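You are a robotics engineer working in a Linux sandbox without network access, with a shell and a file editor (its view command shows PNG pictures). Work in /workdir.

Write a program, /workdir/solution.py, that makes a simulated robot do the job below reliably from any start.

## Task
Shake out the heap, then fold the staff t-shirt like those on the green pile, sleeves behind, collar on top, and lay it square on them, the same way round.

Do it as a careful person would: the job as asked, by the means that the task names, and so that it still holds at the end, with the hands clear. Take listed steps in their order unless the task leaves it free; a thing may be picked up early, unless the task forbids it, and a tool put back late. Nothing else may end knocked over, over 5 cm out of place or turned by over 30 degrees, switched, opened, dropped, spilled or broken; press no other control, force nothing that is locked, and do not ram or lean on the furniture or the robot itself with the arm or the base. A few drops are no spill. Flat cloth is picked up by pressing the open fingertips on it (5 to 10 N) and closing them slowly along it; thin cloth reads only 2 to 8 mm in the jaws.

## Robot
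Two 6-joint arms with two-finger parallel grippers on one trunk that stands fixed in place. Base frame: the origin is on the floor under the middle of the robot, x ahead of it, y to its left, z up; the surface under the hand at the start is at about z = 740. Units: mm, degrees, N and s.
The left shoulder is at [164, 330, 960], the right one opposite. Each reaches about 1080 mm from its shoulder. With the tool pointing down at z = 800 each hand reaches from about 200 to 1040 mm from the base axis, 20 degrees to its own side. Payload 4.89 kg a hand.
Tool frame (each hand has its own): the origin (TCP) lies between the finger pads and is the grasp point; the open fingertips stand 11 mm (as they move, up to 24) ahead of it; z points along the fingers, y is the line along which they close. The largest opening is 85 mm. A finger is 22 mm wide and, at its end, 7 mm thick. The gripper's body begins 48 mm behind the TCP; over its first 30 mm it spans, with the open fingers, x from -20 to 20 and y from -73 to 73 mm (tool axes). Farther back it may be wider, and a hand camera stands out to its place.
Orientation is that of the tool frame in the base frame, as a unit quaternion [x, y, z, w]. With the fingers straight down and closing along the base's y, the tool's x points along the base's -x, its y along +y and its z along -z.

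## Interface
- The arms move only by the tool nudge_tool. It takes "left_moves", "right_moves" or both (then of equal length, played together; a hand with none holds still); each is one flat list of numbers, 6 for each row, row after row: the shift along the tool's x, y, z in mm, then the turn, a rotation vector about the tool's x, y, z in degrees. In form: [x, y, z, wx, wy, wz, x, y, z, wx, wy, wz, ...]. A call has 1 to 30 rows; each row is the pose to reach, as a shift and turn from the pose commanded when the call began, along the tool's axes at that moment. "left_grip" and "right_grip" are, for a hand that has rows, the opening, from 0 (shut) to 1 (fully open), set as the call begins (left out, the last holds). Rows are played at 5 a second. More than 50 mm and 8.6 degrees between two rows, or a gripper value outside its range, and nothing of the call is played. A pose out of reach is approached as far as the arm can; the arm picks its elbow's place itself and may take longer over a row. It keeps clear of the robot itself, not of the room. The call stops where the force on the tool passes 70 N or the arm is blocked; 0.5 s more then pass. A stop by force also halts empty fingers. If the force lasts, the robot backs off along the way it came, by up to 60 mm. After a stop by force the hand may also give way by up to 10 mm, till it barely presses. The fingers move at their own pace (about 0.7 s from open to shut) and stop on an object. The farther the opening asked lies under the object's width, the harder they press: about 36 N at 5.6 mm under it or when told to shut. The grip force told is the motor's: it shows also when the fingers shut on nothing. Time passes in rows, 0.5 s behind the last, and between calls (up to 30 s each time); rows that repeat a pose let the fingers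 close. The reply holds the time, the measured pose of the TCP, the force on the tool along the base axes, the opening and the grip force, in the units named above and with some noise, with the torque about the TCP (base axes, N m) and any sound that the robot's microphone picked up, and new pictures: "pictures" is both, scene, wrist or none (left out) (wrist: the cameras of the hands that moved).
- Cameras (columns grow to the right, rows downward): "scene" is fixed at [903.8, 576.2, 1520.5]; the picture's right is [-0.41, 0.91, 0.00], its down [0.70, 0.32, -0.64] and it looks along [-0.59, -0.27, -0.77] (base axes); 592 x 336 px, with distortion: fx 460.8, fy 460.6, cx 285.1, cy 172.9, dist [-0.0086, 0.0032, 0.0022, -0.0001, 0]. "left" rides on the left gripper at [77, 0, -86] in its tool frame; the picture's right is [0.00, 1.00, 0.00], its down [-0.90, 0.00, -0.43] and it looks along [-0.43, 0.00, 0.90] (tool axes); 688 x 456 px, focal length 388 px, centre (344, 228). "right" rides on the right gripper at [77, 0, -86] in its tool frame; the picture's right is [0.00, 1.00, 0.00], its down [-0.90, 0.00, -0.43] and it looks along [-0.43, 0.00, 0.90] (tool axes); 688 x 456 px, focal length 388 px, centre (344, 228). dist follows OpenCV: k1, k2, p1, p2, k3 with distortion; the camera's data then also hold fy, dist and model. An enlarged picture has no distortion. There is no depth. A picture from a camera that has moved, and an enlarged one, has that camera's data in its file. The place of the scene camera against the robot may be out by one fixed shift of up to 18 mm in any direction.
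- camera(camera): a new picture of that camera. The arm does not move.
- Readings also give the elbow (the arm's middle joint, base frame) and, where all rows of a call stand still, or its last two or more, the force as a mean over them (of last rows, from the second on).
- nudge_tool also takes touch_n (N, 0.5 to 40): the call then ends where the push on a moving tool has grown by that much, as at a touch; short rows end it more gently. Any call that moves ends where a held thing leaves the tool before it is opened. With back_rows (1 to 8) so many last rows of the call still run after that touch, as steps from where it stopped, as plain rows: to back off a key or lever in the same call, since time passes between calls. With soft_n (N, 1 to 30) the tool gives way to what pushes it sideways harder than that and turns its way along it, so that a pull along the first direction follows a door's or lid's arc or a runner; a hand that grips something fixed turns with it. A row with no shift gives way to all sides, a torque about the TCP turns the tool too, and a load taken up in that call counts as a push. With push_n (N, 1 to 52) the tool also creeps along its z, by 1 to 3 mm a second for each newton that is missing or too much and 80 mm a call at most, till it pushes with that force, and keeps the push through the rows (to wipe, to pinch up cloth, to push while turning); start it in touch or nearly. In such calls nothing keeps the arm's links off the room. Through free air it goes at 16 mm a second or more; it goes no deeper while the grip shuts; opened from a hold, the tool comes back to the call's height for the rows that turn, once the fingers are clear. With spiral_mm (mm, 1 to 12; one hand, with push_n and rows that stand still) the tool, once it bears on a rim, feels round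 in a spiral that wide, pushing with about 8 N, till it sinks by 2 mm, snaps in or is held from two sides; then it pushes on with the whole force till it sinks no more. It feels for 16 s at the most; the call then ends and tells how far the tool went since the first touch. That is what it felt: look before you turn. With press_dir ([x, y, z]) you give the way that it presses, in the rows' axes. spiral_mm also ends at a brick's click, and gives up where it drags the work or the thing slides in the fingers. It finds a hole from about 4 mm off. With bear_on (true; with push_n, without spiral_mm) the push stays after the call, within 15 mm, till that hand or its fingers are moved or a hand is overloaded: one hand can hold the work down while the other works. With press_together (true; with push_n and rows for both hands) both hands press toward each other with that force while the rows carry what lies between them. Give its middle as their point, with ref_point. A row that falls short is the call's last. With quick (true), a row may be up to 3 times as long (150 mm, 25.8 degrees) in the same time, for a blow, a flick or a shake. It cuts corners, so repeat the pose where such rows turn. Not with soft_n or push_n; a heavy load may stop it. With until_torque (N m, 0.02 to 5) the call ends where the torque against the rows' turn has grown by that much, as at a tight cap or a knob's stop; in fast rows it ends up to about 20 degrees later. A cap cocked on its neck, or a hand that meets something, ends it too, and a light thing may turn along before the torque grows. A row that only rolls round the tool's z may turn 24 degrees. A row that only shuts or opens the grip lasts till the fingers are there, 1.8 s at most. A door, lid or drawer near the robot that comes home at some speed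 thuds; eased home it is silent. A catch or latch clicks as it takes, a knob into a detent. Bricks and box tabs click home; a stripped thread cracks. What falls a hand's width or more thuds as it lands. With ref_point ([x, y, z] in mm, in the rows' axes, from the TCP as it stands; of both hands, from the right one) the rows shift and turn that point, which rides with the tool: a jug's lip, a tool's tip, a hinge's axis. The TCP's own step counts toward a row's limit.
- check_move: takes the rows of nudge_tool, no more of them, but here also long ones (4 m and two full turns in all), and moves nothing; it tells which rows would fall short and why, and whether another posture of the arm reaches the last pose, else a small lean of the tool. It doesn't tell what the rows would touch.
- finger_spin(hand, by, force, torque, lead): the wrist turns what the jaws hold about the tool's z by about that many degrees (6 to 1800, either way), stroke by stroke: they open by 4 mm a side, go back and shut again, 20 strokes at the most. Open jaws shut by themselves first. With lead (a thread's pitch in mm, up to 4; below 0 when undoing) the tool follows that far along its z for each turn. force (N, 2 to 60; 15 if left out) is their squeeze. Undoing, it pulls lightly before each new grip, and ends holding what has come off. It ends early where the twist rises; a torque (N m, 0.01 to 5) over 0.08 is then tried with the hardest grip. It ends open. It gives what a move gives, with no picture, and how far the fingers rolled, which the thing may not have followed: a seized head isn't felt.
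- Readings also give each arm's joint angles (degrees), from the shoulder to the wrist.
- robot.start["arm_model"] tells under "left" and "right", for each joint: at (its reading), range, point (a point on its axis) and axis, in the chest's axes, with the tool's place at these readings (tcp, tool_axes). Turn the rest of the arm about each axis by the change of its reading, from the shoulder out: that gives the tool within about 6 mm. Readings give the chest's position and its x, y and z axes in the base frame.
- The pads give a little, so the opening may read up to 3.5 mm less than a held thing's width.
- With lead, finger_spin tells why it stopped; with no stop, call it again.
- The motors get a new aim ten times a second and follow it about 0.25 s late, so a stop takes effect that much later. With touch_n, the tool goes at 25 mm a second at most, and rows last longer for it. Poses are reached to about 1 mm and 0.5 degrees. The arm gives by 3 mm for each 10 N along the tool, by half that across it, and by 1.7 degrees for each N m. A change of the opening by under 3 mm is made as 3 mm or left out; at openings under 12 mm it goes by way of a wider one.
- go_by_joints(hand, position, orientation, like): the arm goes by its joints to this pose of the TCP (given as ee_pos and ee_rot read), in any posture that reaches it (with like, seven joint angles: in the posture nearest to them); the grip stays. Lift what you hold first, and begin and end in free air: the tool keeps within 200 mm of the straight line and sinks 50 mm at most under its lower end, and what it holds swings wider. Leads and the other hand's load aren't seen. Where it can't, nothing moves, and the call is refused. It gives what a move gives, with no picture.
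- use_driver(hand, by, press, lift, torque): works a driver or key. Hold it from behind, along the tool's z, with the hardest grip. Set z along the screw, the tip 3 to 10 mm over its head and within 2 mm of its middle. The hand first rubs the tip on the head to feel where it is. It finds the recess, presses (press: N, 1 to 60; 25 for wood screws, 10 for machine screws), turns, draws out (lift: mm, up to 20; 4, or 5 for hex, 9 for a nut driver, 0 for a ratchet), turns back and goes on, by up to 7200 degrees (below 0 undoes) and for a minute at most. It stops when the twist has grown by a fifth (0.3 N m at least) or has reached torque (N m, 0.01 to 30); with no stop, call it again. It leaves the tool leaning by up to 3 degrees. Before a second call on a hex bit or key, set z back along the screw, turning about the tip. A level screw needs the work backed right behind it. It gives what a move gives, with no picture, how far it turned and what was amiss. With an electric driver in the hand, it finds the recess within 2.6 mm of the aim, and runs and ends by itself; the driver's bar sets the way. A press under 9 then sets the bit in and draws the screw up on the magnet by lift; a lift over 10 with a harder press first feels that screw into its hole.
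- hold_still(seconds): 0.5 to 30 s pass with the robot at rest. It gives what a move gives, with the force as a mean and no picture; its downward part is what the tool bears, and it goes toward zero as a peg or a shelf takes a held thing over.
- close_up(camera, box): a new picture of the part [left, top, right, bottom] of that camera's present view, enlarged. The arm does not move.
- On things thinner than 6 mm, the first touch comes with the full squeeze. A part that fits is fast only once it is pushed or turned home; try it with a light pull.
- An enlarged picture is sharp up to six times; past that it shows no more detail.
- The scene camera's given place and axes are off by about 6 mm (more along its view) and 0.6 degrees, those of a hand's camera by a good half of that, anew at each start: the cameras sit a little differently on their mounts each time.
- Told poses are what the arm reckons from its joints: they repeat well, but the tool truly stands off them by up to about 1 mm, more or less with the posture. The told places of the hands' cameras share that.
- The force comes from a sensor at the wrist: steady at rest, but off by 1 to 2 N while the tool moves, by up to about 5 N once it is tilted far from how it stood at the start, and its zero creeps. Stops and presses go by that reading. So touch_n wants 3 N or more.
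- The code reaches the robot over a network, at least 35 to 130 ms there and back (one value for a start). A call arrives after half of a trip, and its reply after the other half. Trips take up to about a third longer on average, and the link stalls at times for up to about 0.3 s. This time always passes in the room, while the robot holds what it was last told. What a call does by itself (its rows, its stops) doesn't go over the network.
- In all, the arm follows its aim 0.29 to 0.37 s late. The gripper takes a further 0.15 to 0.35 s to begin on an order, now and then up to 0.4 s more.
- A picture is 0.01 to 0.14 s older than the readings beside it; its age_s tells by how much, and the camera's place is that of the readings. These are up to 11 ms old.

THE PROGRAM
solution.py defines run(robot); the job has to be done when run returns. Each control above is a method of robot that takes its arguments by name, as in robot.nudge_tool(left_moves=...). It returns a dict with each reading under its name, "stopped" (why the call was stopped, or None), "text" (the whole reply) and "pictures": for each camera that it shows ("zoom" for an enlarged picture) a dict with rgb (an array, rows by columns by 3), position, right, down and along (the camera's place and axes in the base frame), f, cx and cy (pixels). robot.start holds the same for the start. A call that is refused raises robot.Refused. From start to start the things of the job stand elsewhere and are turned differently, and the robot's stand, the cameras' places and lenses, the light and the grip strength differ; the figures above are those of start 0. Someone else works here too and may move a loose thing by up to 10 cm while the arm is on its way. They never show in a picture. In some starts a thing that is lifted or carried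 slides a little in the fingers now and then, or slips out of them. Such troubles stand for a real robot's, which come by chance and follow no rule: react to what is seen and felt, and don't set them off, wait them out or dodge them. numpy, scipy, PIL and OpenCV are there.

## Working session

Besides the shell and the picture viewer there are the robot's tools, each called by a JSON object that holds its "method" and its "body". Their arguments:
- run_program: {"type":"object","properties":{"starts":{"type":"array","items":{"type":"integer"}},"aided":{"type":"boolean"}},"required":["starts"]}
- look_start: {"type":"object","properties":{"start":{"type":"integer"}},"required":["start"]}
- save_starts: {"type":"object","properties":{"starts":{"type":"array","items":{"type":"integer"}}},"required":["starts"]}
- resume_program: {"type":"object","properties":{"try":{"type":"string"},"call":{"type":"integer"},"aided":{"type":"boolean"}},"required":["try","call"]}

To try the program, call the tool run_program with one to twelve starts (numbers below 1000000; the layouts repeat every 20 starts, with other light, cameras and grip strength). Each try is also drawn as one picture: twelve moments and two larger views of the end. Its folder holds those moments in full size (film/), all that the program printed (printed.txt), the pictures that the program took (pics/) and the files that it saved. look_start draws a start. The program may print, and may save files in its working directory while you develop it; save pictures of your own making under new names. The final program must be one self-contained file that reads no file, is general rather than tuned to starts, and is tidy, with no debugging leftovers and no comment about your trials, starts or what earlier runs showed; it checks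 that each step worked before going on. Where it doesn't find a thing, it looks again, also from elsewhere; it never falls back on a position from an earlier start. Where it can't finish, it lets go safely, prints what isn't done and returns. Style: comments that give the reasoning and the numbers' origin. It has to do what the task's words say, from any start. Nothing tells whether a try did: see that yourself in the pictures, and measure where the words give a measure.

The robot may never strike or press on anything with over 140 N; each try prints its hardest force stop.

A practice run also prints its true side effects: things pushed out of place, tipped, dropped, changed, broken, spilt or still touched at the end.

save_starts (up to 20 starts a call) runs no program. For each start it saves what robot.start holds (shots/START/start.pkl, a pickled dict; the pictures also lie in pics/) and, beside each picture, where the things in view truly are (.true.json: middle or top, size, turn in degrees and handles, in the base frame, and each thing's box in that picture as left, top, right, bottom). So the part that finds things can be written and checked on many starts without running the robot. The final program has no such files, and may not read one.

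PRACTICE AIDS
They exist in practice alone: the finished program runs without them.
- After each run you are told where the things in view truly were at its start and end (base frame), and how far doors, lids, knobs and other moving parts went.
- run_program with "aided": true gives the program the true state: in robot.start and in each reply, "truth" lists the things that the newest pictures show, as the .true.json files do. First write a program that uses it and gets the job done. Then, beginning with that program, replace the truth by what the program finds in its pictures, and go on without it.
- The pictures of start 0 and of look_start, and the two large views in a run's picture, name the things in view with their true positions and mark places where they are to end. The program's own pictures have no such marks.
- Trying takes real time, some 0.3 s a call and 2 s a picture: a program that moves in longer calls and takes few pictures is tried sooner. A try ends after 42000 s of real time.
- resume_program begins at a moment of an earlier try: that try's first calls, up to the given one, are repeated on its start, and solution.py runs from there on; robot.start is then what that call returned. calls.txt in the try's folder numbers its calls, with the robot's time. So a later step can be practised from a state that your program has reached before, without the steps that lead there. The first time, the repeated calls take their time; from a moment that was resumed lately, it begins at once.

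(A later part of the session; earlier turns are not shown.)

```bash
cd /workdir; cat dev/p1_arms.py
```

```text
import itertools

import cv2
import numpy as np
from scipy import ndimage, optimize, spatial
from scipy.spatial.transform import Rotation as Rot

HANDS = ("left", "right")
UP = np.array([0.0, 0.0, 1.0])
TABLE = 740.0   # height of the table top, from the task


def norm(v):
    return float(np.linalg.norm(v))


def unit(v):
    return np.asarray(v, float) / max(norm(v), 1e-9)


def bearing(v):
    return float(np.degrees(np.arctan2(v[1], v[0])))


def along(degrees):
    return np.array([np.cos(np.radians(degrees)), np.sin(np.radians(degrees))])


def at(xy, z):
    return np.array([xy[0], xy[1], z], float)


def distances(places, place):
    return np.linalg.norm(places - place, axis=-1)


def wrap(degrees, period=360.0):
    return (degrees + period / 2) % period - period / 2


# ------------------------------------------------------------------------------ the arms' shape
# Lengths are those of robot.start["arm_model"]: each arm works in an upright plane through its
# base axis, with the wrist 134 mm and the upper arm 138 mm to the inner side of that plane.
BASE = {"left": np.array([60.0, 420.0, 960.0]), "right": np.array([60.0, -420.0, 960.0])}
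INNER = {"left": -1.0, "right": 1.0}
UPPER_ARM, FOREARM, WRIST_STEP, WRIST_TO_TCP = 425.0, 392.0, 100.0, 242.0
STRETCH = 798.0     # shoulder to wrist; 817 is the straight arm, which moves badly
TIP = 24.0          # the shut fingertips stand this far ahead of the TCP
# Radii of upper arm, elbow, forearm, two wrist links, gripper, fingers, camera, knuckles and finger
# links, with the margin that check_move keeps between the arms included.
RADII = np.repeat([86.0, 72, 54, 54, 48, 50, 33, 20, 15, 5], 6)
# The same for the room's solids, with the joints' housings; the fingertips are meant to touch.
BULK = np.repeat([80.0, 70, 78, 78, 60, 46, 0, 42, 26, 13], 6)
LEANS = np.array([[0.0, 0.0]] + [amount * along(way) for amount in (10, 20, 30, 42, 56, 72)
                                 for way in range(0, 360, 30)])


def attitude(yaw, lean=(0.0, 0.0)):
    """Fingers down and closing along the bearing yaw + 90, then tipped so that they point
    towards the level vector lean, by its length in degrees."""
    lean = np.asarray(lean, float)
    tilt = np.stack([lean[..., 1], -lean[..., 0], 0 * lean[..., 0]], -1)
    return Rot.from_rotvec(tilt, degrees=True) * Rot.from_euler("yz", [180, yaw], degrees=True)


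def heading(hand, p):
    """Bearing of the arm's plane when its wrist is above p."""
    d = np.asarray(p, float)[..., :2] - BASE[hand][:2]
    offset = np.arcsin(INNER[hand] * 134 / np.maximum(np.linalg.norm(d, axis=-1), 150))
    return np.degrees(np.arctan2(d[..., 1], d[..., 0]) - offset)


def arm_shape(hand, tip, yaw, leans):
    """For each lean: points along the links, the distance from shoulder to wrist, the last joint's angle."""
    x, y, z = np.moveaxis(attitude(yaw, leans).as_matrix(), -1, 0)
    tcp = tip - TIP * z
    wrist = tcp - WRIST_TO_TCP * z
    a = np.radians(heading(hand, wrist))
    normal = np.stack([-np.sin(a), np.cos(a), 0 * a], -1)
    step = np.cross(z, normal)
    roll = yaw - np.degrees(a)
    roll += wrap(np.degrees(np.arctan2(-(step * y).sum(-1), -(step * x).sum(-1))) - roll)
    middle = wrist - WRIST_STEP * step / np.linalg.norm(step, axis=-1, keepdims=True)
    first = middle - 134 * INNER[hand] * normal
    stretch = np.linalg.norm(first - BASE[hand], axis=-1, keepdims=True)
    out, span = (first - BASE[hand]) / stretch, np.minimum(stretch, UPPER_ARM + FOREARM)
    foot = (UPPER_ARM ** 2 - FOREARM ** 2 + span ** 2) / (2 * span)
    elbow = BASE[hand] + foot * out + np.sqrt(np.maximum(UPPER_ARM ** 2 - foot ** 2, 0)) * np.cross(out, normal)
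    inner = 138 * INNER[hand] * normal
    links = [(BASE[hand] + inner, elbow + inner), (elbow + inner, elbow), (elbow, first), (first, middle),
             (middle, wrist), (wrist - 20 * z, tcp - 70 * z), (tcp - 70 * z, tcp + 10 * z),
             (tcp - 86 * z, tcp - 86 * z + 77 * x), (tcp - 55 * z - 58 * y, tcp - 55 * z + 58 * y),
             (tcp - 15 * z - 36 * y, tcp - 15 * z + 36 * y)]
    return np.stack([p + t * (q - p) for p, q in links for t in np.linspace(0, 1, 6)], 1), stretch[:, 0], roll


def gap(one, other):
    """Room left between two arms given as points along their links."""
    return float((np.linalg.norm(one[:, None] - other[None], axis=2) - RADII[:, None] - RADII[None]).min())


def best_pair(options):
    """Of each hand's (cost, fault, pose, shape), the cheapest two that keep clear of each other.
    Returns the poses and by how many mm they break a limit."""
    best = (np.inf,)
    ranked = [sorted(options[hand], key=lambda option: option[0])[:40] for hand in HANDS]
    for left, right in sorted(itertools.product(*ranked), key=lambda pair: pair[0][0] + pair[1][0]):
        if left[0] + right[0] >= best[0]:
            break
        room = gap(left[3], right[3])
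        cost = left[0] + right[0] + 3 * max(45 - room, 0) + 200 * (room < 22)
        if cost < best[0]:
            best = (cost, {"left": left[2], "right": right[2]}, max(left[1], right[1], 25 - room))
    return best[1:]


class Setback(Exception):
    """A step did not come out as planned; the job looks again and goes on from what it sees."""


class Arms:
    """Moves the fingertips along way points, and leans each tool as reach and room demand.
    A hand's pose is (fingertip, yaw, lean)."""

    def __init__(self, robot):
        self.robot, self.last = robot, robot.start
        self.solids = []    # (lowest corner, highest corner) of what the links must keep off
        self.aim, self.now = {}, {hand: (None, 0.0) for hand in HANDS}
        self.take_readings(HANDS)

    def take_readings(self, hands):
        """Goes on from where the hands are rather than from where they were sent."""
        for hand in hands:
            p, turn = np.array(self.last[hand + "_ee_pos"], float), Rot.from_quat(self.last[hand + "_ee_rot"])
            z, before = turn.apply(UP), self.now[hand][1]
            lean = unit(z[:2]) * np.degrees(np.arccos(np.clip(-z[2], -1, 1)))
            yaw = -(attitude(0, lean).inv() * turn).as_rotvec(degrees=True)[2]
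            self.aim[hand] = (p, turn)
            self.now[hand] = (p + TIP * z, before + wrap(yaw - before), lean)

    def tip(self, hand):
        return self.now[hand][0]

    def holding(self):
        """The hands with cloth in them: it reads 2 to 8 mm, a thick bunch more, empty jaws 0."""
        return [hand for hand in HANDS if 0.8 < self.last[hand + "_grip_width"] < 25]

    def push(self, hand):
        return self.last[hand + "_force"][2]

    def press_shut(self, hands):
        """Shuts the fingers slowly under a steady push. They reach up to 13 mm farther as they shut,
        which the push control takes up; a hand held at its height would be jacked up by them."""
        call = {hand + "_moves": [0.0] * 6 * 6 for hand in hands}
        self.last = self.robot.nudge_tool(push_n=8, **call, **{hand + "_grip": 0 for hand in hands})
        self.take_readings(hands)

    def picture(self, camera):
        return self.robot.camera(camera=camera)["pictures"][camera]

    def options(self, hand, tip, yaw, leans, costs):
        """What best_pair wants, for each lean; the fault is by how many mm one arm breaks its limits."""
        shape, stretch, roll = arm_shape(hand, tip, yaw, leans)
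        wrist = shape[:, 29]
        fault = np.maximum(stretch - STRETCH, 0)
        # A wrist near its own base axis swings the elbow about, towards the room's fittings.
        fault += np.maximum(290 - distances(wrist[:, :2], BASE[hand][:2]), 0)
        fault += np.maximum(np.abs(roll) - 168, 0) * 5   # the last joint ends at 175
        for low, high in self.solids:
            fault += np.maximum(BULK - distances(shape, shape.clip(low, high)), 0).max(1)
        return [(cost + 5 * bad + 200 * (bad >= 4), bad, (tip, yaw, lean), links) for cost, bad, lean, links in zip(costs, fault, leans, shape)]

    def free_options(self, hand, tip, yaw, before, liked=(0.0, 0.0)):
        """Any lean will do; one near the liked lean, and near the last, is better."""
        leans = np.vstack([LEANS, before, liked])
        return self.options(hand, tip, yaw, leans, distances(leans, liked) + 0.6 * distances(leans, before))

    def plan(self, ways, now):
        """Rows for way points, and their worst fault. A way point gives (tip, yaw) or (tip, yaw, lean)
        for a hand or both, the speed in mm/s or the least number of rows, and perhaps a liked lean."""
        rows, worst = [], 0.0
        for way in ways:
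            start = now
            goal = {h: (np.array(way[h][0], float), way[h][1], (*way[h], None)[2]) if h in way else start[h] for h in HANDS}
            length = max(norm(goal[h][0] - start[h][0]) for h in HANDS)
            turn = max(abs(goal[h][1] - start[h][1]) for h in HANDS)
            count = max(int(np.ceil(max(5 * length / way.get("speed", 600), turn / 20))), way.get("rows", 1))
            stages = min(count, int(np.ceil(max(length / 80, turn / 40, 1))))
            for stage in range(1, stages + 1):
                done, options = round(count * stage / stages), {}
                for h in HANDS:
                    tip, yaw = (a + (b - a) * done / count for a, b in zip(start[h][:2], goal[h][:2]))
                    if goal[h][2] is None or (h in way and stage < stages):
                        options[h] = self.free_options(h, tip, yaw, now[h][2], way.get("lean", (0.0, 0.0)))
                    else:
                        options[h] = self.options(h, tip, yaw, np.array([goal[h][2]], float), [0])
                end, fault = best_pair(options)
                swing = max(np.hypot(end[h][1] - now[h][1], norm(end[h][2] - now[h][2])) for h in HANDS)
                steps = max(done - round(count * (stage - 1) / stages), int(np.ceil(swing / 23)))
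                rows += [{h: tuple(a + (b - a) * k / steps for a, b in zip(now[h], end[h])) for h in HANDS}
                         for k in range(1, steps + 1)]
                now, worst = end, max(worst, fault)
        return rows, worst

    def move(self, *ways, grip=None, touch_n=None):
        """Plays the way points; grip gives openings in mm. With touch_n the move may end early.
        Raises Setback if it is cut short otherwise, or if cloth slips out."""
        grip = grip or {}
        hands = [h for h in HANDS if h in grip or any(h in way for way in ways)]
        held = set(self.holding()) - set(grip)
        rows, _ = self.plan(ways, self.now)
        for first in range(0, len(rows), 30):
            part, aims = rows[first:first + 30], {}
            call = {hand + "_grip": opening / 85 for hand, opening in grip.items()}
            if touch_n:
                call["touch_n"] = touch_n
            for hand in hands:
                p0, turn0 = self.aim[hand]
                turns = [attitude(*row[hand][1:]) for row in part]
                poses = [(p0, turn0)] + [(row[hand][0] - TIP * turn.apply(UP), turn) for row, turn in zip(part, turns)]
                call[hand + "_moves"] = [float(v) for p, turn in poses[1:] for v in (
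                    *turn0.inv().apply(p - p0), *(turn0.inv() * turn).as_rotvec(degrees=True))]
                if any(norm(b[0] - a[0]) > 49.9 or np.degrees((a[1].inv() * b[1]).magnitude()) > 8.5
                       for a, b in zip(poses, poses[1:])):
                    call["quick"] = True
                aims[hand] = poses[-1]
            try:
                self.last = self.robot.nudge_tool(**call)
            except self.robot.Refused as refusal:
                raise Setback("a move was refused: %s" % refusal)
            stopped = self.last["stopped"]
            if stopped or "out of reach" in self.last["text"]:
                self.take_readings(hands)
            else:
                self.aim.update(aims)
                self.now = part[-1]
            if held - set(self.holding()):
                raise Setback("the cloth slipped out")
            if stopped and touch_n:
                return
            if stopped or any(norm(self.aim[h][0] - aims[h][0]) > 20 for h in hands):
                raise Setback("a move was cut short: %s" % (stopped or "out of reach"))
```

```bash
cd /workdir; cat dev/p2_see.py
```

```text
# ------------------------------------------------------------------------------ seeing from above
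CELL = 2.0
ORIGIN = np.array([100.0, -650.0])
GRID = (580, 1050)  # rows along x and columns along y: the table and the floor round it
# One open finger in a hand camera's picture, with a margin; the other is its mirror image.
FINGER = np.array([(168, 272), (220, 272), (228, 345), (185, 456), (0, 456), (0, 408), (50, 394), (95, 358), (135, 303)])


def to_mm(cells):
    return np.asarray(cells, float) * CELL + ORIGIN


def to_cell(xy):
    return (np.asarray(xy, float) - ORIGIN) / CELL


def points(mask):
    return to_mm(np.argwhere(mask))


def sample(grid, xy):
    return ndimage.map_coordinates(grid.astype(np.float32), np.atleast_2d(to_cell(xy)).T, order=1)


def disc(radius):
    return cv2.getStructuringElement(cv2.MORPH_ELLIPSE, (2 * int(radius / CELL) + 1,) * 2)


def blobs(mask, least):
    """The connected parts of a mask that have at least this area, largest first."""
    labels, _ = ndimage.label(mask)
    area = np.bincount(labels.ravel())[1:] * CELL ** 2
    return [labels == k + 1 for k in np.argsort(-area) if area[k] >= least]


def greenness(rgb):
    """About 0.15 on the shirts and 0 on the table, in light or shade."""
    return (rgb[..., 1] - np.maximum(rgb[..., 0], rgb[..., 2])) / (rgb.sum(-1) + 0.06)


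def is_cup(rgb):
    """The orange cup of the print: red far above blue, unlike the cream tub or the brown floor."""
    return (rgb[..., 0] - rgb[..., 2] > 0.2 * rgb.sum(-1)) & (rgb[..., 0] > 0.6)


class View:
    """A hand camera's picture, with its colours scaled so that the table is (1, 1, 1)."""

    def __init__(self, picture, turn=(0.0, 0.0, 0.0)):
        rgb = picture["rgb"].astype(np.float32)
        level = np.percentile(rgb, 75)
        self.dim = level < 45
        rgb = cv2.GaussianBlur(rgb, (0, 0), 2.0 if self.dim else 0.6) / max(level, 1.0)   # dim pictures are grainy
        self.clear = np.zeros(rgb.shape[:2], np.uint8)
        self.clear[3:-3, 3:-3] = 1
        cv2.fillPoly(self.clear, [FINGER, FINGER * [-1, 1] + [rgb.shape[1], 0]], 0)
        plain = rgb[(self.clear > 0) & (greenness(rgb) < 0.04)]
        light = plain.sum(1)
        table = light >= max(np.median(light), 0.6 * np.percentile(light, 92))     # the floor is far darker
        self.rgb = rgb / np.maximum(np.median(plain[table], axis=0), 0.02)
        self.position = np.array(picture["position"], float)
        self.lens = np.array([[picture["f"], 0, picture["cx"]], [0, picture["f"], picture["cy"]], [0, 0, 1]])
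        self.axes = Rot.from_rotvec(turn, degrees=True).as_matrix() @ [picture[k] for k in ("right", "down", "along")]

    def flatten(self, z):
        """The picture laid on the level z, and how steeply each cell is seen (0 where it is not)."""
        cells = np.column_stack([[0, CELL, 0], [CELL, 0, 0], at(ORIGIN, z) - self.position])
        rgb, seen = (cv2.warpPerspective(image, self.lens @ self.axes @ cells, GRID[::-1],
                                         flags=cv2.WARP_INVERSE_MAP | cv2.INTER_LINEAR) for image in (self.rgb, self.clear))
        x, y = (ORIGIN[k] + CELL * np.arange(GRID[k]) - self.position[k] for k in (0, 1))
        steep = 1 / (1 + (x[:, None] ** 2 + y[None] ** 2) / (self.position[2] - z) ** 2)
        return rgb, seen * steep * (0.3 if self.dim else 1.0)

    def shade(self, corners, z):
        """The cells of the level z that lie behind a solid with these corners."""
        rays = corners - self.position
        ends = self.position[:2] + rays[:, :2] * (z - self.position[2]) / rays[:, 2:]
        hidden = np.zeros(GRID, np.uint8)
        cv2.fillConvexPoly(hidden, cv2.convexHull(np.round(to_cell(ends)[:, ::-1]).astype(np.int32)), 1)
        return hidden > 0


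class Map:
    """Several views on one level, each cell from the steepest. hidden: corners of a solid to leave out."""

    def __init__(self, views, z, hidden=None):
        self.rgb, best = np.zeros(GRID + (3,), np.float32), np.zeros(GRID)
        for view in views:
            rgb, steep = view.flatten(z)
            if hidden is not None:
                steep[view.shade(hidden, z)] = 0
            self.rgb[steep > best] = rgb[steep > best]
            best = np.maximum(best, steep)
        self.seen = best > 0
        self.green = ndimage.binary_opening(greenness(self.rgb) > 0.06, iterations=2)
        self.orange = is_cup(self.rgb) & (cv2.dilate(self.green.astype(np.uint8), disc(30)) > 0)
        # Closing by 10 mm takes in the print's letters where a fold runs through them.
        closed = cv2.morphologyEx((self.green | self.orange).astype(np.uint8), cv2.MORPH_CLOSE, disc(10))
        self.cloth = ndimage.binary_fill_holes(closed)

    def prints(self, within=True, edge=0.0):
        """For each whole print that shows: the middle of its cup, and the bearing from there to the word."""
        found, white = [], points(self.cloth & within & ~self.orange & (greenness(self.rgb) < 0.06))
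        cups = [points(blob).mean(0) for blob in blobs(self.orange & within, 350)]     # the orange has 900 square mm
        if not cups and len(white) > 150 and np.median(white[:, 0]) < edge + 70:
            cups = [np.median(white, axis=0) - (45, 0)]     # the cup hangs over the table's edge
        for cup in cups:
            near = white[distances(white, cup) < 110] - cup
            down = unit(near.sum(0))
            for _ in range(3):
                word = near[near @ down > 28]
                if len(word) < 150:
                    break
                down = np.linalg.eigh(np.cov(word.T))[1][:, 0]
                down *= np.sign(word.mean(0) @ down)
            else:   # the word is 140 mm long and 48 mm under the cup; its letters skew the fit by 0.8 degrees
                across, under = word @ [down[1], -down[0]], word.mean(0) @ down - 48
                if 115 < np.ptp(across) < 170 and abs(across.mean()) < 15 and abs(under) < 14:
                    found.append((cup + under * down, bearing(down) - 0.8))
        return found

    def rim(self, mask, near_edge=0.0):
        """Points every 8 mm along the true outline of a mask, and their outward normals."""
        lines = cv2.findContours(mask.astype(np.uint8), cv2.RETR_EXTERNAL, cv2.CHAIN_APPROX_NONE)[0]
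        line = np.vstack([ndimage.gaussian_filter1d(to_mm(part[:, 0, ::-1]), 1.5, axis=0, mode="wrap")[::4] for part in lines])
        soft = cv2.GaussianBlur(mask.astype(np.float32), (0, 0), 3.5)
        normals = -np.column_stack([sample(slope, line) for slope in np.gradient(soft)])
        normals /= np.linalg.norm(normals, axis=1, keepdims=True) + 1e-9
        true = (sample(self.seen, line + 8 * normals) > 0.9) & (line[:, 0] > near_edge + 4)
        return (line + CELL / 2 * normals)[true], normals[true]


def near_edge(views):
    """x of the table's near edge: the commonest step from the dark floor to the light top."""
    found = []
    for view in views:
        rgb, steep = view.flatten(TABLE)
        light = np.log(cv2.blur(rgb.sum(2), (9, 1)) + 0.06)
        step = (light[4:] - light[:-4]) * (steep[4:] > 0) * (steep[:-4] > 0) * (greenness(rgb)[:-4] < 0.04)
        step = ndimage.uniform_filter1d(step[:275, ::5], 3, axis=0)    # as far as x = 650
        found += list(ORIGIN[0] + CELL * (step.argmax(0)[step.max(0) > 0.25] + 2))
    found = np.array(found)
    if len(found) < 20:
        return None
    commonest = found[np.argmax((np.abs(found[:, None] - found) < 8).sum(1))]
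    return float(found[np.abs(found - commonest) < 12].mean())


# ------------------------------------------------------------------------------ patterns
class Pose:
    """Where a pattern lies: u runs across it and v from the neck to the hem, along the bearing."""

    def __init__(self, neck, way):
        self.neck, self.way = np.array(neck, float), float(way)
        self.axes = np.array([along(way - 90), along(way)])

    def world(self, uv):
        return self.neck + np.asarray(uv, float) @ self.axes

    def own(self, xy):
        return (np.asarray(xy, float) - self.neck) @ self.axes.T


class Pattern:
    """A symmetric outline with the print's cup on its middle line, to be fitted to a partly hidden rim."""

    def __init__(self, half, cup):
        half = np.array(half, float)
        self.corners = np.vstack([half, half[-2:0:-1] * [-1, 1]])
        self.cup = np.array([0.0, cup])
        line, normals = [], []
        for a, b in zip(self.corners, np.roll(self.corners, -1, axis=0)):
            count = max(round(norm(b - a) / 4), 1)
            line += [a + (b - a) * (k + 0.5) / count for k in range(count)]
            normals += [unit(b - a)[::-1] * [1, -1]] * count
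        self.line, self.normals = np.array(line), np.array(normals)
        self.tree = spatial.cKDTree(self.line)

    def compare(self, pose, rim, normals, spread):
        """For each rim point: how far it lies outside, how well it matches (0 to 1), the nearest normal."""
        own = pose.own(rim)
        distance, k = self.tree.query(own)
        outside = ((own - self.line[k]) * self.normals[k]).sum(1)
        normal = self.normals[k] @ pose.axes
        match = np.exp(-0.5 * (distance / spread) ** 2) * ((normal * normals).sum(1) > 0.85)
        return np.where(distance > 6, np.sign(outside) * distance, outside), match, normal

    def from_print(self, cup, way):
        return Pose(cup - self.cup[1] * along(way), way)

    def refine(self, pose, rim, normals, cup=None):
        """Draws the outline onto the rim in ever narrower steps; the cup counts as 160 mm of rim each way."""
        for spread in (26, 20, 16, 13, 10, 10):
            outside, weight, normal = self.compare(pose, rim, normals, spread)
            places, pivot = rim, pose.world(self.cup)
            if cup is not None:
                places, normal = np.vstack([rim, cup, cup]), np.vstack([normal, np.eye(2)])
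                outside, weight = np.append(outside, cup - pivot), np.append(weight, [20, 20])
            arm = (places - pivot) / 300
            rows = np.column_stack([normal, arm[:, 0] * normal[:, 1] - arm[:, 1] * normal[:, 0]])
            step = np.linalg.solve(rows.T @ (rows * weight[:, None]) + 0.3 * np.eye(3), rows.T @ (weight * outside))
            pose = self.from_print(pivot + step[:2], pose.way + np.degrees(step[2] / 300))
        return pose

    def search(self, rim, normals, likely=None):
        """The pose that matches the longest stretch of rim and leaves the least of it outside.
        A bearing near the likely one counts as 240 mm of rim: the body alone is nearly square."""
        guesses = []
        for way in range(0, 360, 4):    # each pair of points with like normals votes for a place of the neck
            axes = Pose((0, 0), way).axes
            i, j = np.nonzero(normals @ (self.normals[::2] @ axes).T > 0.975)
            cells = np.round((rim[i] - self.line[::2][j] @ axes + 1500) / 14).astype(int).clip(0, 255)
            votes = np.bincount(cells[:, 0] * 256 + cells[:, 1], minlength=256 * 256).reshape(256, 256)
            votes = cv2.blur(votes.astype(np.float32), (2, 2))
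            for _ in range(4):
                i, j = np.unravel_index(votes.argmax(), votes.shape)
                guesses.append(Pose((np.array([i, j]) - 0.5) * 14 - 1500, way))
                votes[max(i - 4, 0):i + 5, max(j - 4, 0):j + 5] = 0

        def worth(pose, spread):
            outside, match, _ = self.compare(pose, rim, normals, spread)
            bonus = 30 if likely is not None and abs(wrap(pose.way - likely)) < 30 else 0
            return match.sum() - np.clip((outside - 15) / 30, 0, 1).sum() + bonus

        guesses.sort(key=lambda pose: -worth(pose, 18))
        return max((self.refine(guess, rim, normals) for guess in guesses[:30]), key=lambda pose: worth(pose, 11))

    def matched(self, pose, rim, normals):
        """The rim points that lie on the outline, as (u, v)."""
        return pose.own(rim[self.compare(pose, rim, normals, 12)[1] > 0.4])


# Half outlines in mm, from the middle of the collar round to the middle of the far end, and the v
# of the cup; measured in top views of the spread shirt and of the pile.
SHOULDER, CUFF, HEM = np.array([208.0, 58.0]), np.array([368.0, 162.0]), np.array([243.0, 665.0])
SHIRT = Pattern([(0, 20), (45, 16), (78, 0), SHOULDER, CUFF, (298, 286), (246, 272), HEM, (0, HEM[1])], 228)
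PILE = Pattern([(0, 17), (45, 13), (73, 0), (87, 17), (138, 32), (134, 346), (0, 351)], 228)


class Shirt:
    """What a map shows of the shirt on the table."""

    def __init__(self, chart, mask, edge, likely=None):
        self.chart, self.mask, self.edge = chart, mask, edge
        self.cloth = points(mask)
        self.rim, self.normals = chart.rim(mask, edge)
        prints = chart.prints(mask, edge)
        self.printed = SHIRT.from_print(*prints[0]) if prints else None     # the pose by the print alone
        if prints:
            chest = self.printed.own(self.rim)[:, 1] < 500      # the cloth shears, so far parts mislead
            self.pose = SHIRT.refine(self.printed, self.rim[chest], self.normals[chest], prints[0][0])
        else:
            self.pose = SHIRT.search(self.rim, self.normals, likely)
        self.matched = SHIRT.matched(self.pose, self.rim, self.normals)
        self.spread = self.covers(230, 70, 630)
        # Heaps and bunches match up to 570 mm of the outline by chance, a half-open shirt 900 mm.
        spill = min(8 * (SHIRT.compare(self.pose, self.rim, self.normals, 12)[0] > 30).sum(), 100)
        as_laid = likely is not None and abs(wrap(self.pose.way - likely)) < 30 and self.spread > 0.85
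        self.known = self.spread > 0.42 and 8 * len(self.matched) - spill > (300 if prints or as_laid else 620)
        self.face = self.upper_face() if self.known and self.spread > 0.75 else None

    def upper_face(self):
        """Which face lies up; None where a fold across the chest could hide the print."""
        places = self.pose.world(list(itertools.product(range(-70, 71, 4), range(190, 300, 4))))
        ink = sample(self.mask & (greenness(self.chart.rgb) < 0.06), places).mean()     # 0.25 on the whole print
        if self.printed or ink > 0.04:
            return "front"
        plain = (self.chart.orange & self.mask).sum() < 25
        return "back" if plain and self.spread > 0.8 and self.covers(100, 130, 300) > 0.95 else None

    def covers(self, half, first, last, pose=None):
        """The share of a strip of the pattern, as far as it is on the table, that has cloth."""
        places = (pose or self.pose).world([(u, v) for u in np.linspace(-half, half, 31) for v in np.arange(first, last + 1, 10)])
        places = places[(places[:, 0] > self.edge + 6) & (sample(self.chart.seen, places) > 0.9)]
        return float(sample(self.mask, places).mean()) if len(places) > 30 else 0.0

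    def width(self, side, v):
        """How far the cloth reaches from the print's middle line along the row v."""
        steps = np.arange(0, 340, 2.0)
        rows = [sample(self.mask, self.printed.world([(side * u, v + off) for u in steps])) for off in (-20, 0, 20)]
        return min(steps[np.argmax(np.append(row[:-1] < 0.5, True))] for row in rows)

    def found(self, low, high):
        """The length of rim that matches the pattern within a box of (u, v)."""
        low, high = np.minimum(low, high), np.maximum(low, high)
        return 8 * int(np.all((self.matched >= low) & (self.matched <= high), axis=1).sum())

    def corner(self, uv, outward, radius):
        """The grip for the outermost tip of cloth near a place of the pattern, or None."""
        near = self.cloth[distances(self.cloth, self.pose.world(uv)) < radius]
        if len(near) == 0:
            return None
        tip = near[np.argmax(near @ (np.array(outward) @ self.pose.axes))]
        return grip_at(self.cloth, tip) if distances(self.rim, tip).min() < 14 else None

    def hem_grips(self, side, onward):
        """Grips at a corner of the hem and, in case that is out of reach, farther on along an edge.
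        Where the corner is tucked in or hangs over the table's edge, the rim next to it serves."""
        near = self.rim[distances(self.rim, self.pose.world(HEM * [side, 1])) < 190]
        if len(near) == 0:
            return []
        corner = near[np.argmax(self.pose.own(near) @ (side, 1))]
        onward = np.array(onward) @ self.pose.axes
        edge = self.rim[np.abs(self.normals @ onward) < 0.7]
        tips = [edge[np.argmin(distances(edge, corner + step * onward))] for step in (45, 75, 105)]
        return [grip_at(self.cloth, tip) for tip in [corner] + tips if norm(tip - corner) < 140]

    def sleeve_grips(self, side):
        """Grips on the sleeve's top edge where that lies free, from the cuff to the shoulder."""
        grips = []
        for share, outward, radius in [(1, (1, -0.2), 60)] + [(share, (0.55, -0.84), 30) for share in (0.7, 0.4, 0.1)]:
            uv = (SHOULDER + share * (CUFF - SHOULDER)) * [side, 1]
            grip = self.corner(uv, np.array(outward) * [side, 1], radius)
            if grip and grip[0][0] > self.edge + 15 and (share == 1 or self.found(uv - 70, uv + 70) >= 72):
                grips.append(grip)
        return grips

    def waist_fold(self):
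        """The straight edge just under the word: its v, and its skew against the word in degrees; or None."""
        u, v = self.printed.own(self.rim[self.normals @ self.printed.axes[1] > 0.8]).T
        on = (np.abs(u) < 200) & (np.abs(v - 360) < 60)
        if on.sum() < 30:
            return None
        slope, offset = np.polyfit(u[on], v[on], 1)
        return (offset, np.degrees(np.arctan(slope))) if np.std(v[on] - slope * u[on]) < 5 else None

    def collar(self, pose):
        """The v of the collar's points in a pose, and the share of the collar's outline that shows there.
        A collar that hangs over the table's edge cannot be seen, and is pulled straight by its weight."""
        line = SHIRT.line[(np.abs(SHIRT.line[:, 0]) < 150) & (SHIRT.line[:, 1] < 60)]
        if pose.world((0, 12))[0] < self.edge:
            return -5.0, 1.0
        shifts = np.array(list(itertools.product(range(-30, 31, 2), range(-16, 31, 2))), float)
        places = pose.world(line + shifts[:, None])
        shown = places[..., 0] > self.edge + 6
        match = np.exp(-0.5 * (spatial.cKDTree(self.rim).query(places)[0] / 6) ** 2)
        shares = (match * shown).sum(1) / np.maximum(shown.sum(1), len(line) / 2)
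        return shifts[np.argmax(shares), 1], shares.max()

    def tips(self):
        """Grips for the sharp places of the rim, sharpest first; a lone corner is thinner than a fold."""
        kernel = disc(45).astype(np.float32)
        share = sample(cv2.filter2D(self.mask.astype(np.float32), -1, kernel / kernel.sum()), self.rim)
        tips = []
        for tip in self.rim[np.argsort(share)]:
            if tip[0] > self.edge + 15 and all(norm(tip - other) > 60 for other in tips):
                tips.append(tip)
        return [grip_at(self.cloth, tip) for tip in tips[:8]]


def grip_at(cloth, tip):
    """A place 22 mm inside a tip of cloth, and the bearing across the tip for the fingers to close along."""
    inward = unit(cloth[distances(cloth, tip) < 45].mean(0) - tip)
    return tip + 22 * inward, bearing(inward) + 90
```

```bash
cd /workdir; sed -n 1,300p dev/p3_job.py
```

```text
# ------------------------------------------------------------------------------ the job
# The pile's shirts are 286 mm wide at the shoulders, 272 lower down, and about 365 long.
FOLDED_LENGTH, FOLDED_HALF = 366.0, 141.0
MIDDLE = 171.0          # v of the middle of the pile's bulk
PINCH_REACH = 985.0     # from the base axis, with the tool pitched by 30 degrees
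LAY_REACH = 1050.0      # the same where the tool may lean freely
CROSSING = 262.0        # y; a right hand farther left than this gets in the left arm's way
LAST_STEP = 620.0       # s; no step is begun later than this


class Job:
    def __init__(self, robot):
        self.arms = Arms(robot)
        self.turns = {hand: np.zeros(3) for hand in HANDS}  # how each hand camera sits askew, degrees
        self.edge = None            # x of the table's near edge
        self.pile = None            # pose of the pile's top shirt
        self.top = TABLE + 38       # its height; a first guess of two shirts, felt in survey
        self.tub = None             # the near left corner of the tub's rim
        self.margin = 0.0           # further room round pile and tub, once a move has met something
        self.grasp = None           # (bearing from the right hand to the left, their yaws) at the last pinch
        self.left_off = None        # where the left hand last let go of a shaken shirt
        self.steps = []             # the names of the steps done so far

    # -------------------------------------------------------------------------- looking
    def view(self, hand):
        return View(self.arms.picture(hand), self.turns[hand])

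    def look_from(self, yaws=(0, 0), **places):
        """Opens the hands, takes them to these places with the cameras almost upright, and views."""
        way = {hand: (place, yaw, -8 * along(yaw)) for hand, yaw in zip(HANDS, yaws) if (place := places.get(hand)) is not None}
        self.arms.move(way, dict(way, rows=1), grip={hand: 85 for hand in way})
        self.arms.take_readings(way)
        return [self.view(hand) for hand in way]

    @property
    def side(self):
        """y of the pile's left edge; the free table begins there."""
        return self.pile.world([(u, v) for u in (-143, 143) for v in (30, 350)])[:, 1].max()

    def pile_corners(self, margin):
        return np.array([at(self.pile.world((u, v)), z) for u in (-140 - margin, 140 + margin)
                         for v in (-margin, 354 + margin) for z in (TABLE, self.top)])

    def find_pile(self, views):
        """The pile is the print with a folded shirt's outline round it. Keeps the last pose if hidden."""
        chart, best = Map(views, self.top - 3), 650     # mm of its 1200 mm outline that must match
        chart.cloth[:int(to_cell((self.edge, 0))[0]) - 10] = False
        for cup, way in chart.prints():
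            rim, normals = chart.rim(chart.cloth)
            pose = PILE.refine(PILE.from_print(cup, way), rim, normals, cup)
            if 8 * len(PILE.matched(pose, rim, normals)) > best:
                self.pile, best = pose, 8 * len(PILE.matched(pose, rim, normals))
        return best > 650

    def find_tub(self, views):
        """The tub behind the pile is 100 mm high and 310 wide, and its rim much lighter than the table."""
        red = cv2.GaussianBlur(Map(views, TABLE + 100).rgb[..., 0], (0, 0), 1)
        places = to_mm(np.moveaxis(np.indices(GRID), 0, -1)) - (self.edge, self.side)
        rim = blobs((red > 1.17) & (red - cv2.blur(red, (41, 41)) > 0.08) & (np.abs(places[..., 0] - 480) < 100)
                    & (np.abs(places[..., 1] + 130) < 330), 1500)
        if rim:     # a shadow may hide the rim's left end
            rim = points(rim[0])
            self.tub = np.array([rim[:, 0].min(), max(rim[:, 1].max(), min(rim[:, 1].min() + 310, self.side + 90))])
        elif self.tub is None:      # unseen: give it ample room
            self.tub = np.array([self.edge + 400, self.side + 90])
        self.set_solids()

    def set_solids(self):
        far, pile, room = 3000.0, self.pile_corners(self.margin), self.margin + 8
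        self.arms.solids = [(np.array(low), np.array(high)) for low, high in (
            ((self.edge, -far, 0), (far, far, TABLE)),
            (pile.min(0), pile.max(0)),
            ((self.tub[0] - room, -far, 0), (far, self.tub[1] + room, TABLE + 100)),
            ((self.edge + 700, -far, 0), (far, far, far)),      # the wall behind the table
            ((self.edge - 100, -far, 0), (far, self.side - 580, far)))]    # the wall at its right end

    def survey(self):
        """Finds the table's edge, the pile and the tub, if need be from several places."""
        for dx, dy in ((0, 0), (-60, -130), (70, 110), (0, -220)):
            views = self.look_from(left=(470 + dx, 480 + dy, 1320), right=(480 + dx, -100 + dy, 1290))
            self.edge = near_edge(views) or self.edge
            if self.edge and self.find_pile(views):
                self.find_tub(views)
                if self.calibrate():
                    break
        if self.pile is None:
            raise Setback("the green pile was not found")
        self.feel_pile()

    def calibrate(self):
        """Both cameras view the pile's cup, then again turned about: what is askew in a camera turns
        with it, so the sightings give that and, to about 10 mm, the pile's height."""
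        cup, sightings = self.pile.world(PILE.cup), []
        for yaws in ((0, 0), (-160, 150)):
            places = {hand: at(cup + 15 * along(yaw) + (0, y), 1225) for hand, yaw, y in zip(HANDS, yaws, (250, -150))}
            for hand, view in zip(HANDS, self.look_from(yaws, **places)):
                seen = [place for place, _ in Map([view], self.top).prints() if norm(place - cup) < 25]
                if seen:
                    sightings.append((HANDS.index(hand), view, unit(view.axes @ (at(seen[0], self.top) - view.position))))

        def misses(x):      # in tenths of a degree; a camera is seldom askew by over 0.4 degrees
            out = [x[3:] / 0.4]
            for k, view, ray in sightings:
                turned = Rot.from_rotvec(x[3 + 3 * k:6 + 3 * k], degrees=True).apply(view.axes @ (x[:3] - view.position))
                out.append(np.degrees(unit(turned) - ray) * 10)
            return np.concatenate(out)

        if len(sightings) < 3:
            return False
        result = optimize.least_squares(misses, np.append(at(cup, self.top), np.zeros(6)))
        if result.cost > 15:
            return False
        self.top = result.x[2]
        for k, hand in enumerate(HANDS):
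            self.turns[hand] = self.turns[hand] + result.x[3 + 3 * k:6 + 3 * k]
        return True

    def feel_pile(self):
        """A light touch gives the pile's height to a millimetre, which the last lay needs."""
        def over(height, **pace):
            return dict(right=(at(self.pile.world((0, MIDDLE)), self.top + height), 0, (0, 0)), **pace)

        self.arms.move(over(150, left=self.parked("left")), over(30, speed=150), grip={"right": 0})
        self.arms.move(over(-15, speed=25), touch_n=3)
        if self.arms.last["stopped"]:
            self.top = self.arms.tip("right")[2]
        self.arms.move(over(80, speed=300))

    def look(self):
        """The shirt on the free table or None, and whether the pile's print shows. The fingers hide
        the far corners of each picture, so three overlap."""
        x, z = self.edge + 110, 1240
        views = self.look_from(left=(x, self.side + 700, z), right=(x, self.side - 150, z))
        bare = self.find_pile(views[1:])
        self.find_tub(views[1:])
        for places in ((370, 90), (850, 530, 230)):
            for y in places:
                views += self.look_from(left=(x, self.side + y, z))
            if shirt := self.shirt_in(views):
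                break
        return shirt, bare

    def shirt_in(self, views):
        chart = Map(views, TABLE + 5, self.pile_corners(12))
        on_table = chart.cloth.copy()
        on_table[:int(to_cell((self.edge, 0))[0])] = False
        found = blobs(on_table, 12000)      # a third of the heap
        done = [step for step in self.steps if step != "setback"]
        return Shirt(chart, found[0], self.edge, 270 if done[-1:] == ["lay_by_side"] else None) if found else None

    # -------------------------------------------------------------------------- pinching and carrying
    def parked(self, hand):
        return at((self.edge + 90, self.side + (750 if hand == "left" else -260)), 1220), 0.0

    def pinch_poses(self, grips, slack=75, turn=0.0, stops=None, level=TABLE):
        """Poses for grips {hand: [(place, bearing to close along), ...]}, the first of each list by
        choice, or None. The closing may be off by slack degrees. Only a pitch along the fingers' width
        lets both tips touch. Turned on by turn degrees, the wrists must suit their later stops too."""
        arms, options, pitches = self.arms, {}, np.arange(-52, 53, 4)
        for hand in HANDS:
            if hand not in grips:
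                tip, yaw = arms.now[hand][:2] if hand in arms.holding() else self.parked(hand)
                options[hand] = arms.free_options(hand, tip, yaw, arms.now[hand][2])
                continue
            options[hand] = []
            headings = heading(hand, stops[hand]) if stops else None
            for (rank, (place, closing)), off, half in itertools.product(
                    enumerate(grips[hand]), range(-slack, slack + 1, 15), (-180, 0, 180)):
                yaw = wrap(closing - 90 + off, 180) + half
                # Both fingertips (7 by 22 mm, 42 apart) have to land on the table.
                shift = max(self.edge + np.abs(along(yaw)) @ (11, 28) + 3 - place[0], 0)
                later = np.abs(yaw + turn - headings).max() if stops else 0
                cost = (45 * rank + 30 / max(slack, 1) * abs(off) + max(abs(off) - 45, 0) + 2 * shift
                        + 0.04 * abs(yaw - arms.now[hand][1]) + 4 * max(later - 150, 0))
                if later < 166:
                    options[hand] += arms.options(hand, at(place + (shift, 0), level + 8), yaw, pitches[:, None] * along(yaw),
                                                  cost + np.abs(pitches) + 3 * np.maximum(np.abs(pitches) - 32, 0))
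        if not all(options.values()):
            return None
        poses, fault = best_pair(options)
        approach = [dict(poses, **{hand: (poses[hand][0] + 130 * UP, poses[hand][1]) for hand in grips}), poses]
        return poses if fault < 4 and arms.plan(approach, arms.now)[1] < 18 else None

    def pair_poses(self, left, right, slack=75):
        """Poses for two lists of grips whose line is then turned parallel to the table's edge."""
        if not (left and right):
            return None
        turn, span = wrap(90 - bearing(left[0][0] - right[0][0])), norm(left[0][0] - right[0][0])
        stops = np.array([(-45, 120), (450, 120)]) + (self.edge, self.side)
        return abs(turn) < 130 and self.pinch_poses({"left": left, "right": right}, slack, turn,
                                                    {"left": stops + (0, span), "right": stops})

    def pinch(self, poses, hands, opening=42.0, level=TABLE):
        """Presses the open fingertips on the cloth, closes them along it, and lifts a little."""
        arms = self.arms
        short = 57 - np.sqrt(57 ** 2 - (opening / 2 - 6.2) ** 2)    # the fingers swing on 57 mm links

        def above(height, upright=False, **pace):
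            way = {}
            for hand in hands:
                tip, yaw, lean = poses[hand]
                # A pitched finger meets the cloth with its corner, 11 mm from its middle.
                z = level + height - deeper[hand] + 11 * np.sin(np.radians(norm(lean)))
                tip = at(tip, z) + short * attitude(yaw, lean).apply(UP)
                way[hand] = (tip, yaw) if upright else (tip, yaw, lean)
            return dict(way, **pace)

        deeper = {hand: 0.0 for hand in hands}
        down = [dict(poses, **above(130, upright=True)), above(70, speed=150)]  # at 150 mm/s a knock stays near 100 N
        for _ in range(2):      # a hand that comes up empty tries again at once
            down, shut = down + [above(10, speed=120)], []
            if short > 4:       # wide fingers reach down to the cloth as they shut
                arms.move(*down, above(8), grip={hand: opening for hand in hands})
                arms.press_shut(hands)
            else:               # level with the table the tips press with about 6 N; they ease off as they shut
                arms.move(*down, above(-0.5, speed=40), grip={hand: opening for hand in hands})
                for hand in hands:      # under 5 N they slide on the cloth; the arm gives 0.3 mm a newton
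                    deeper[hand] += np.clip(0.3 * (6.5 - arms.push(hand)), 0, 1.3)
                shut = [above(height, rows=2) for height in (2.5, -0.5, 2.5)]
            arms.move(*shut, above(38, speed=140), grip={hand: 0 for hand in hands})
            arms.take_readings(hands)
            if not (hands := [hand for hand in hands if hand not in arms.holding()]):
                break
            down = [above(30, rows=3)]
        else:
            raise Setback("a pinch came up empty")
        self.grasp = (bearing(arms.tip("left") - arms.tip("right")), {hand: arms.now[hand][1] for hand in HANDS})

    def release(self, opening=36):
        """Opens the hands and takes them up, slowly till the cloth has dropped."""
        hands, now = self.arms.holding(), self.arms.now
        ways = [dict({hand: (now[hand][0] + rise * UP, *now[hand][1:kept]) for hand in hands}, **pace)
                for rise, kept, pace in ((3, 3, {"rows": 2}), (20, 3, {"speed": 55}), (100, 2, {"speed": 250}))]
        self.arms.move(*ways, grip={hand: opening for hand in hands})

    def line(self, middle, way, span, z, grasp=None, **pace):
        """A way point for both hands, span apart along a bearing; the tools turn with that line."""
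        first, yaws = grasp or self.grasp
        return dict({hand: (at(middle + sign * span / 2 * along(way), z), yaws[hand] + way - first)
                     for hand, sign in zip(HANDS, (1, -1))}, **dict({"speed": 450}, **pace))

    def held_line(self):
        left, right = (self.arms.tip(hand)[:2] for hand in HANDS)
        return (left + right) / 2, norm(left - right)

    def hang(self, right_y, height, stretch=0.0, slack=0.0):
        """Lifts what both hands hold and hangs it in front of the table's edge. The span grows by
        stretch and then, by slack at the most, till the cloth pulls."""
        start, span = self.held_line()
        first = 90 + wrap(self.grasp[0] - 90)
        self.grasp = (first, self.grasp[1])
        span += stretch
        middle = np.array([self.edge - 45, right_y + span / 2 + slack / 4])
        ways = [self.line(start + share * (middle - start), first + turned * (90 - first), span, TABLE + z)
                for share, turned, z in ((0.15, 0.1, 0.55 * height), (0.6, 0.75, height + 20), (1, 1, height))]
        self.arms.move(*ways)
        if slack > 5:
            self.arms.move(self.line(middle, 90, span + slack, TABLE + height, speed=22), touch_n=3)

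    def drag(self, right_end, way, low):
        """Draws the hanging cloth over the table's edge, which smooths it, and lets go."""
        start, span = self.held_line()
        end = right_end + span / 2 * along(way)
        start = np.array([start[0], end[1]])
        near = start + 105 / (end[0] - start[0]) * (end - start)
        self.arms.move(self.line(start, 90, span, TABLE + min(200, 0.35 * (end[0] - start[0]))),
                       self.line(near, 90 + 0.2 * (way - 90), span, TABLE + low + 50, speed=300),
                       self.line(end - (20, 0), way, span, TABLE + low + 25, speed=300),
                       self.line(end, way, span, TABLE + low, speed=100))
        self.release(30 if low < 12 else 40)

    def right_end(self, x, y, reach, later=(0, 0)):
        """The right hand's goal: this far from the edge and from the pile, or as near to that as its
        reach (to a later grip, this far from the goal) and the tub allow. Leaning away, the gripper needs 55 mm before the tub or 120 beside it."""
        shifts = np.array(list(itertools.product(range(0, -300, -5), range(0, 250, 5))))
        places = shifts + (self.edge + x, self.side + y)
        room = np.maximum((places - self.tub) * (-1, 1) - self.margin, 0) / (55, 120)
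        fit = (distances(places + later, BASE["right"][:2]) <= reach) & (distances(room, 0) >= 1)
        return places[np.argmin(shifts @ (-1, 0.3) + 1000 * ~fit)]

    # -------------------------------------------------------------------------- opening the shirt
    def draw_out(self, shake):
        """Hangs the shirt from the left hand and draws it out along the table. Its lowest corner
        trails last; returns the grip for that, and its distance from the hand."""
        arms, yaw = self.arms, self.arms.now["left"][1]
        # The shirt's diagonal is 790 mm. It is shaken over the free table, where a slip does no harm.
        top, start = (at((self.edge + x, self.side + y), TABLE + 830) for x, y in ((230, 270), (150, 110)))
        end = at((self.edge + 430, min(self.side + 900, 1030)), TABLE + 60)
        ways = [dict(left=(at(0.7 * arms.tip("left") + 0.3 * top, TABLE + 480), yaw), right=self.parked("right"), speed=450),
                dict(left=(top, 0), speed=450)]
        if shake:
            ways += [dict(left=(top - drop * UP, 0), speed=700) for drop in (110, 110, 0, 0) * 2]
        arms.move(*ways, dict(left=(start, 0), speed=250), dict(left=(start, 0), rows=3))
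        # The swing has died down and the hand leads before it sinks; else the shirt lands on its own tail.
        lead, eye = start + (end - start) * (0.16, 0.16, 0.09), at((self.edge + 130, self.side + 110), 1180)
        arms.move(dict(left=(lead, 0), speed=260), dict(left=((lead + end) / 2, 0), speed=420),
                  dict(left=(end, 0), right=(eye, 65), speed=480))
        chart = Map([self.view("right")], TABLE + 5, self.pile_corners(12))
```

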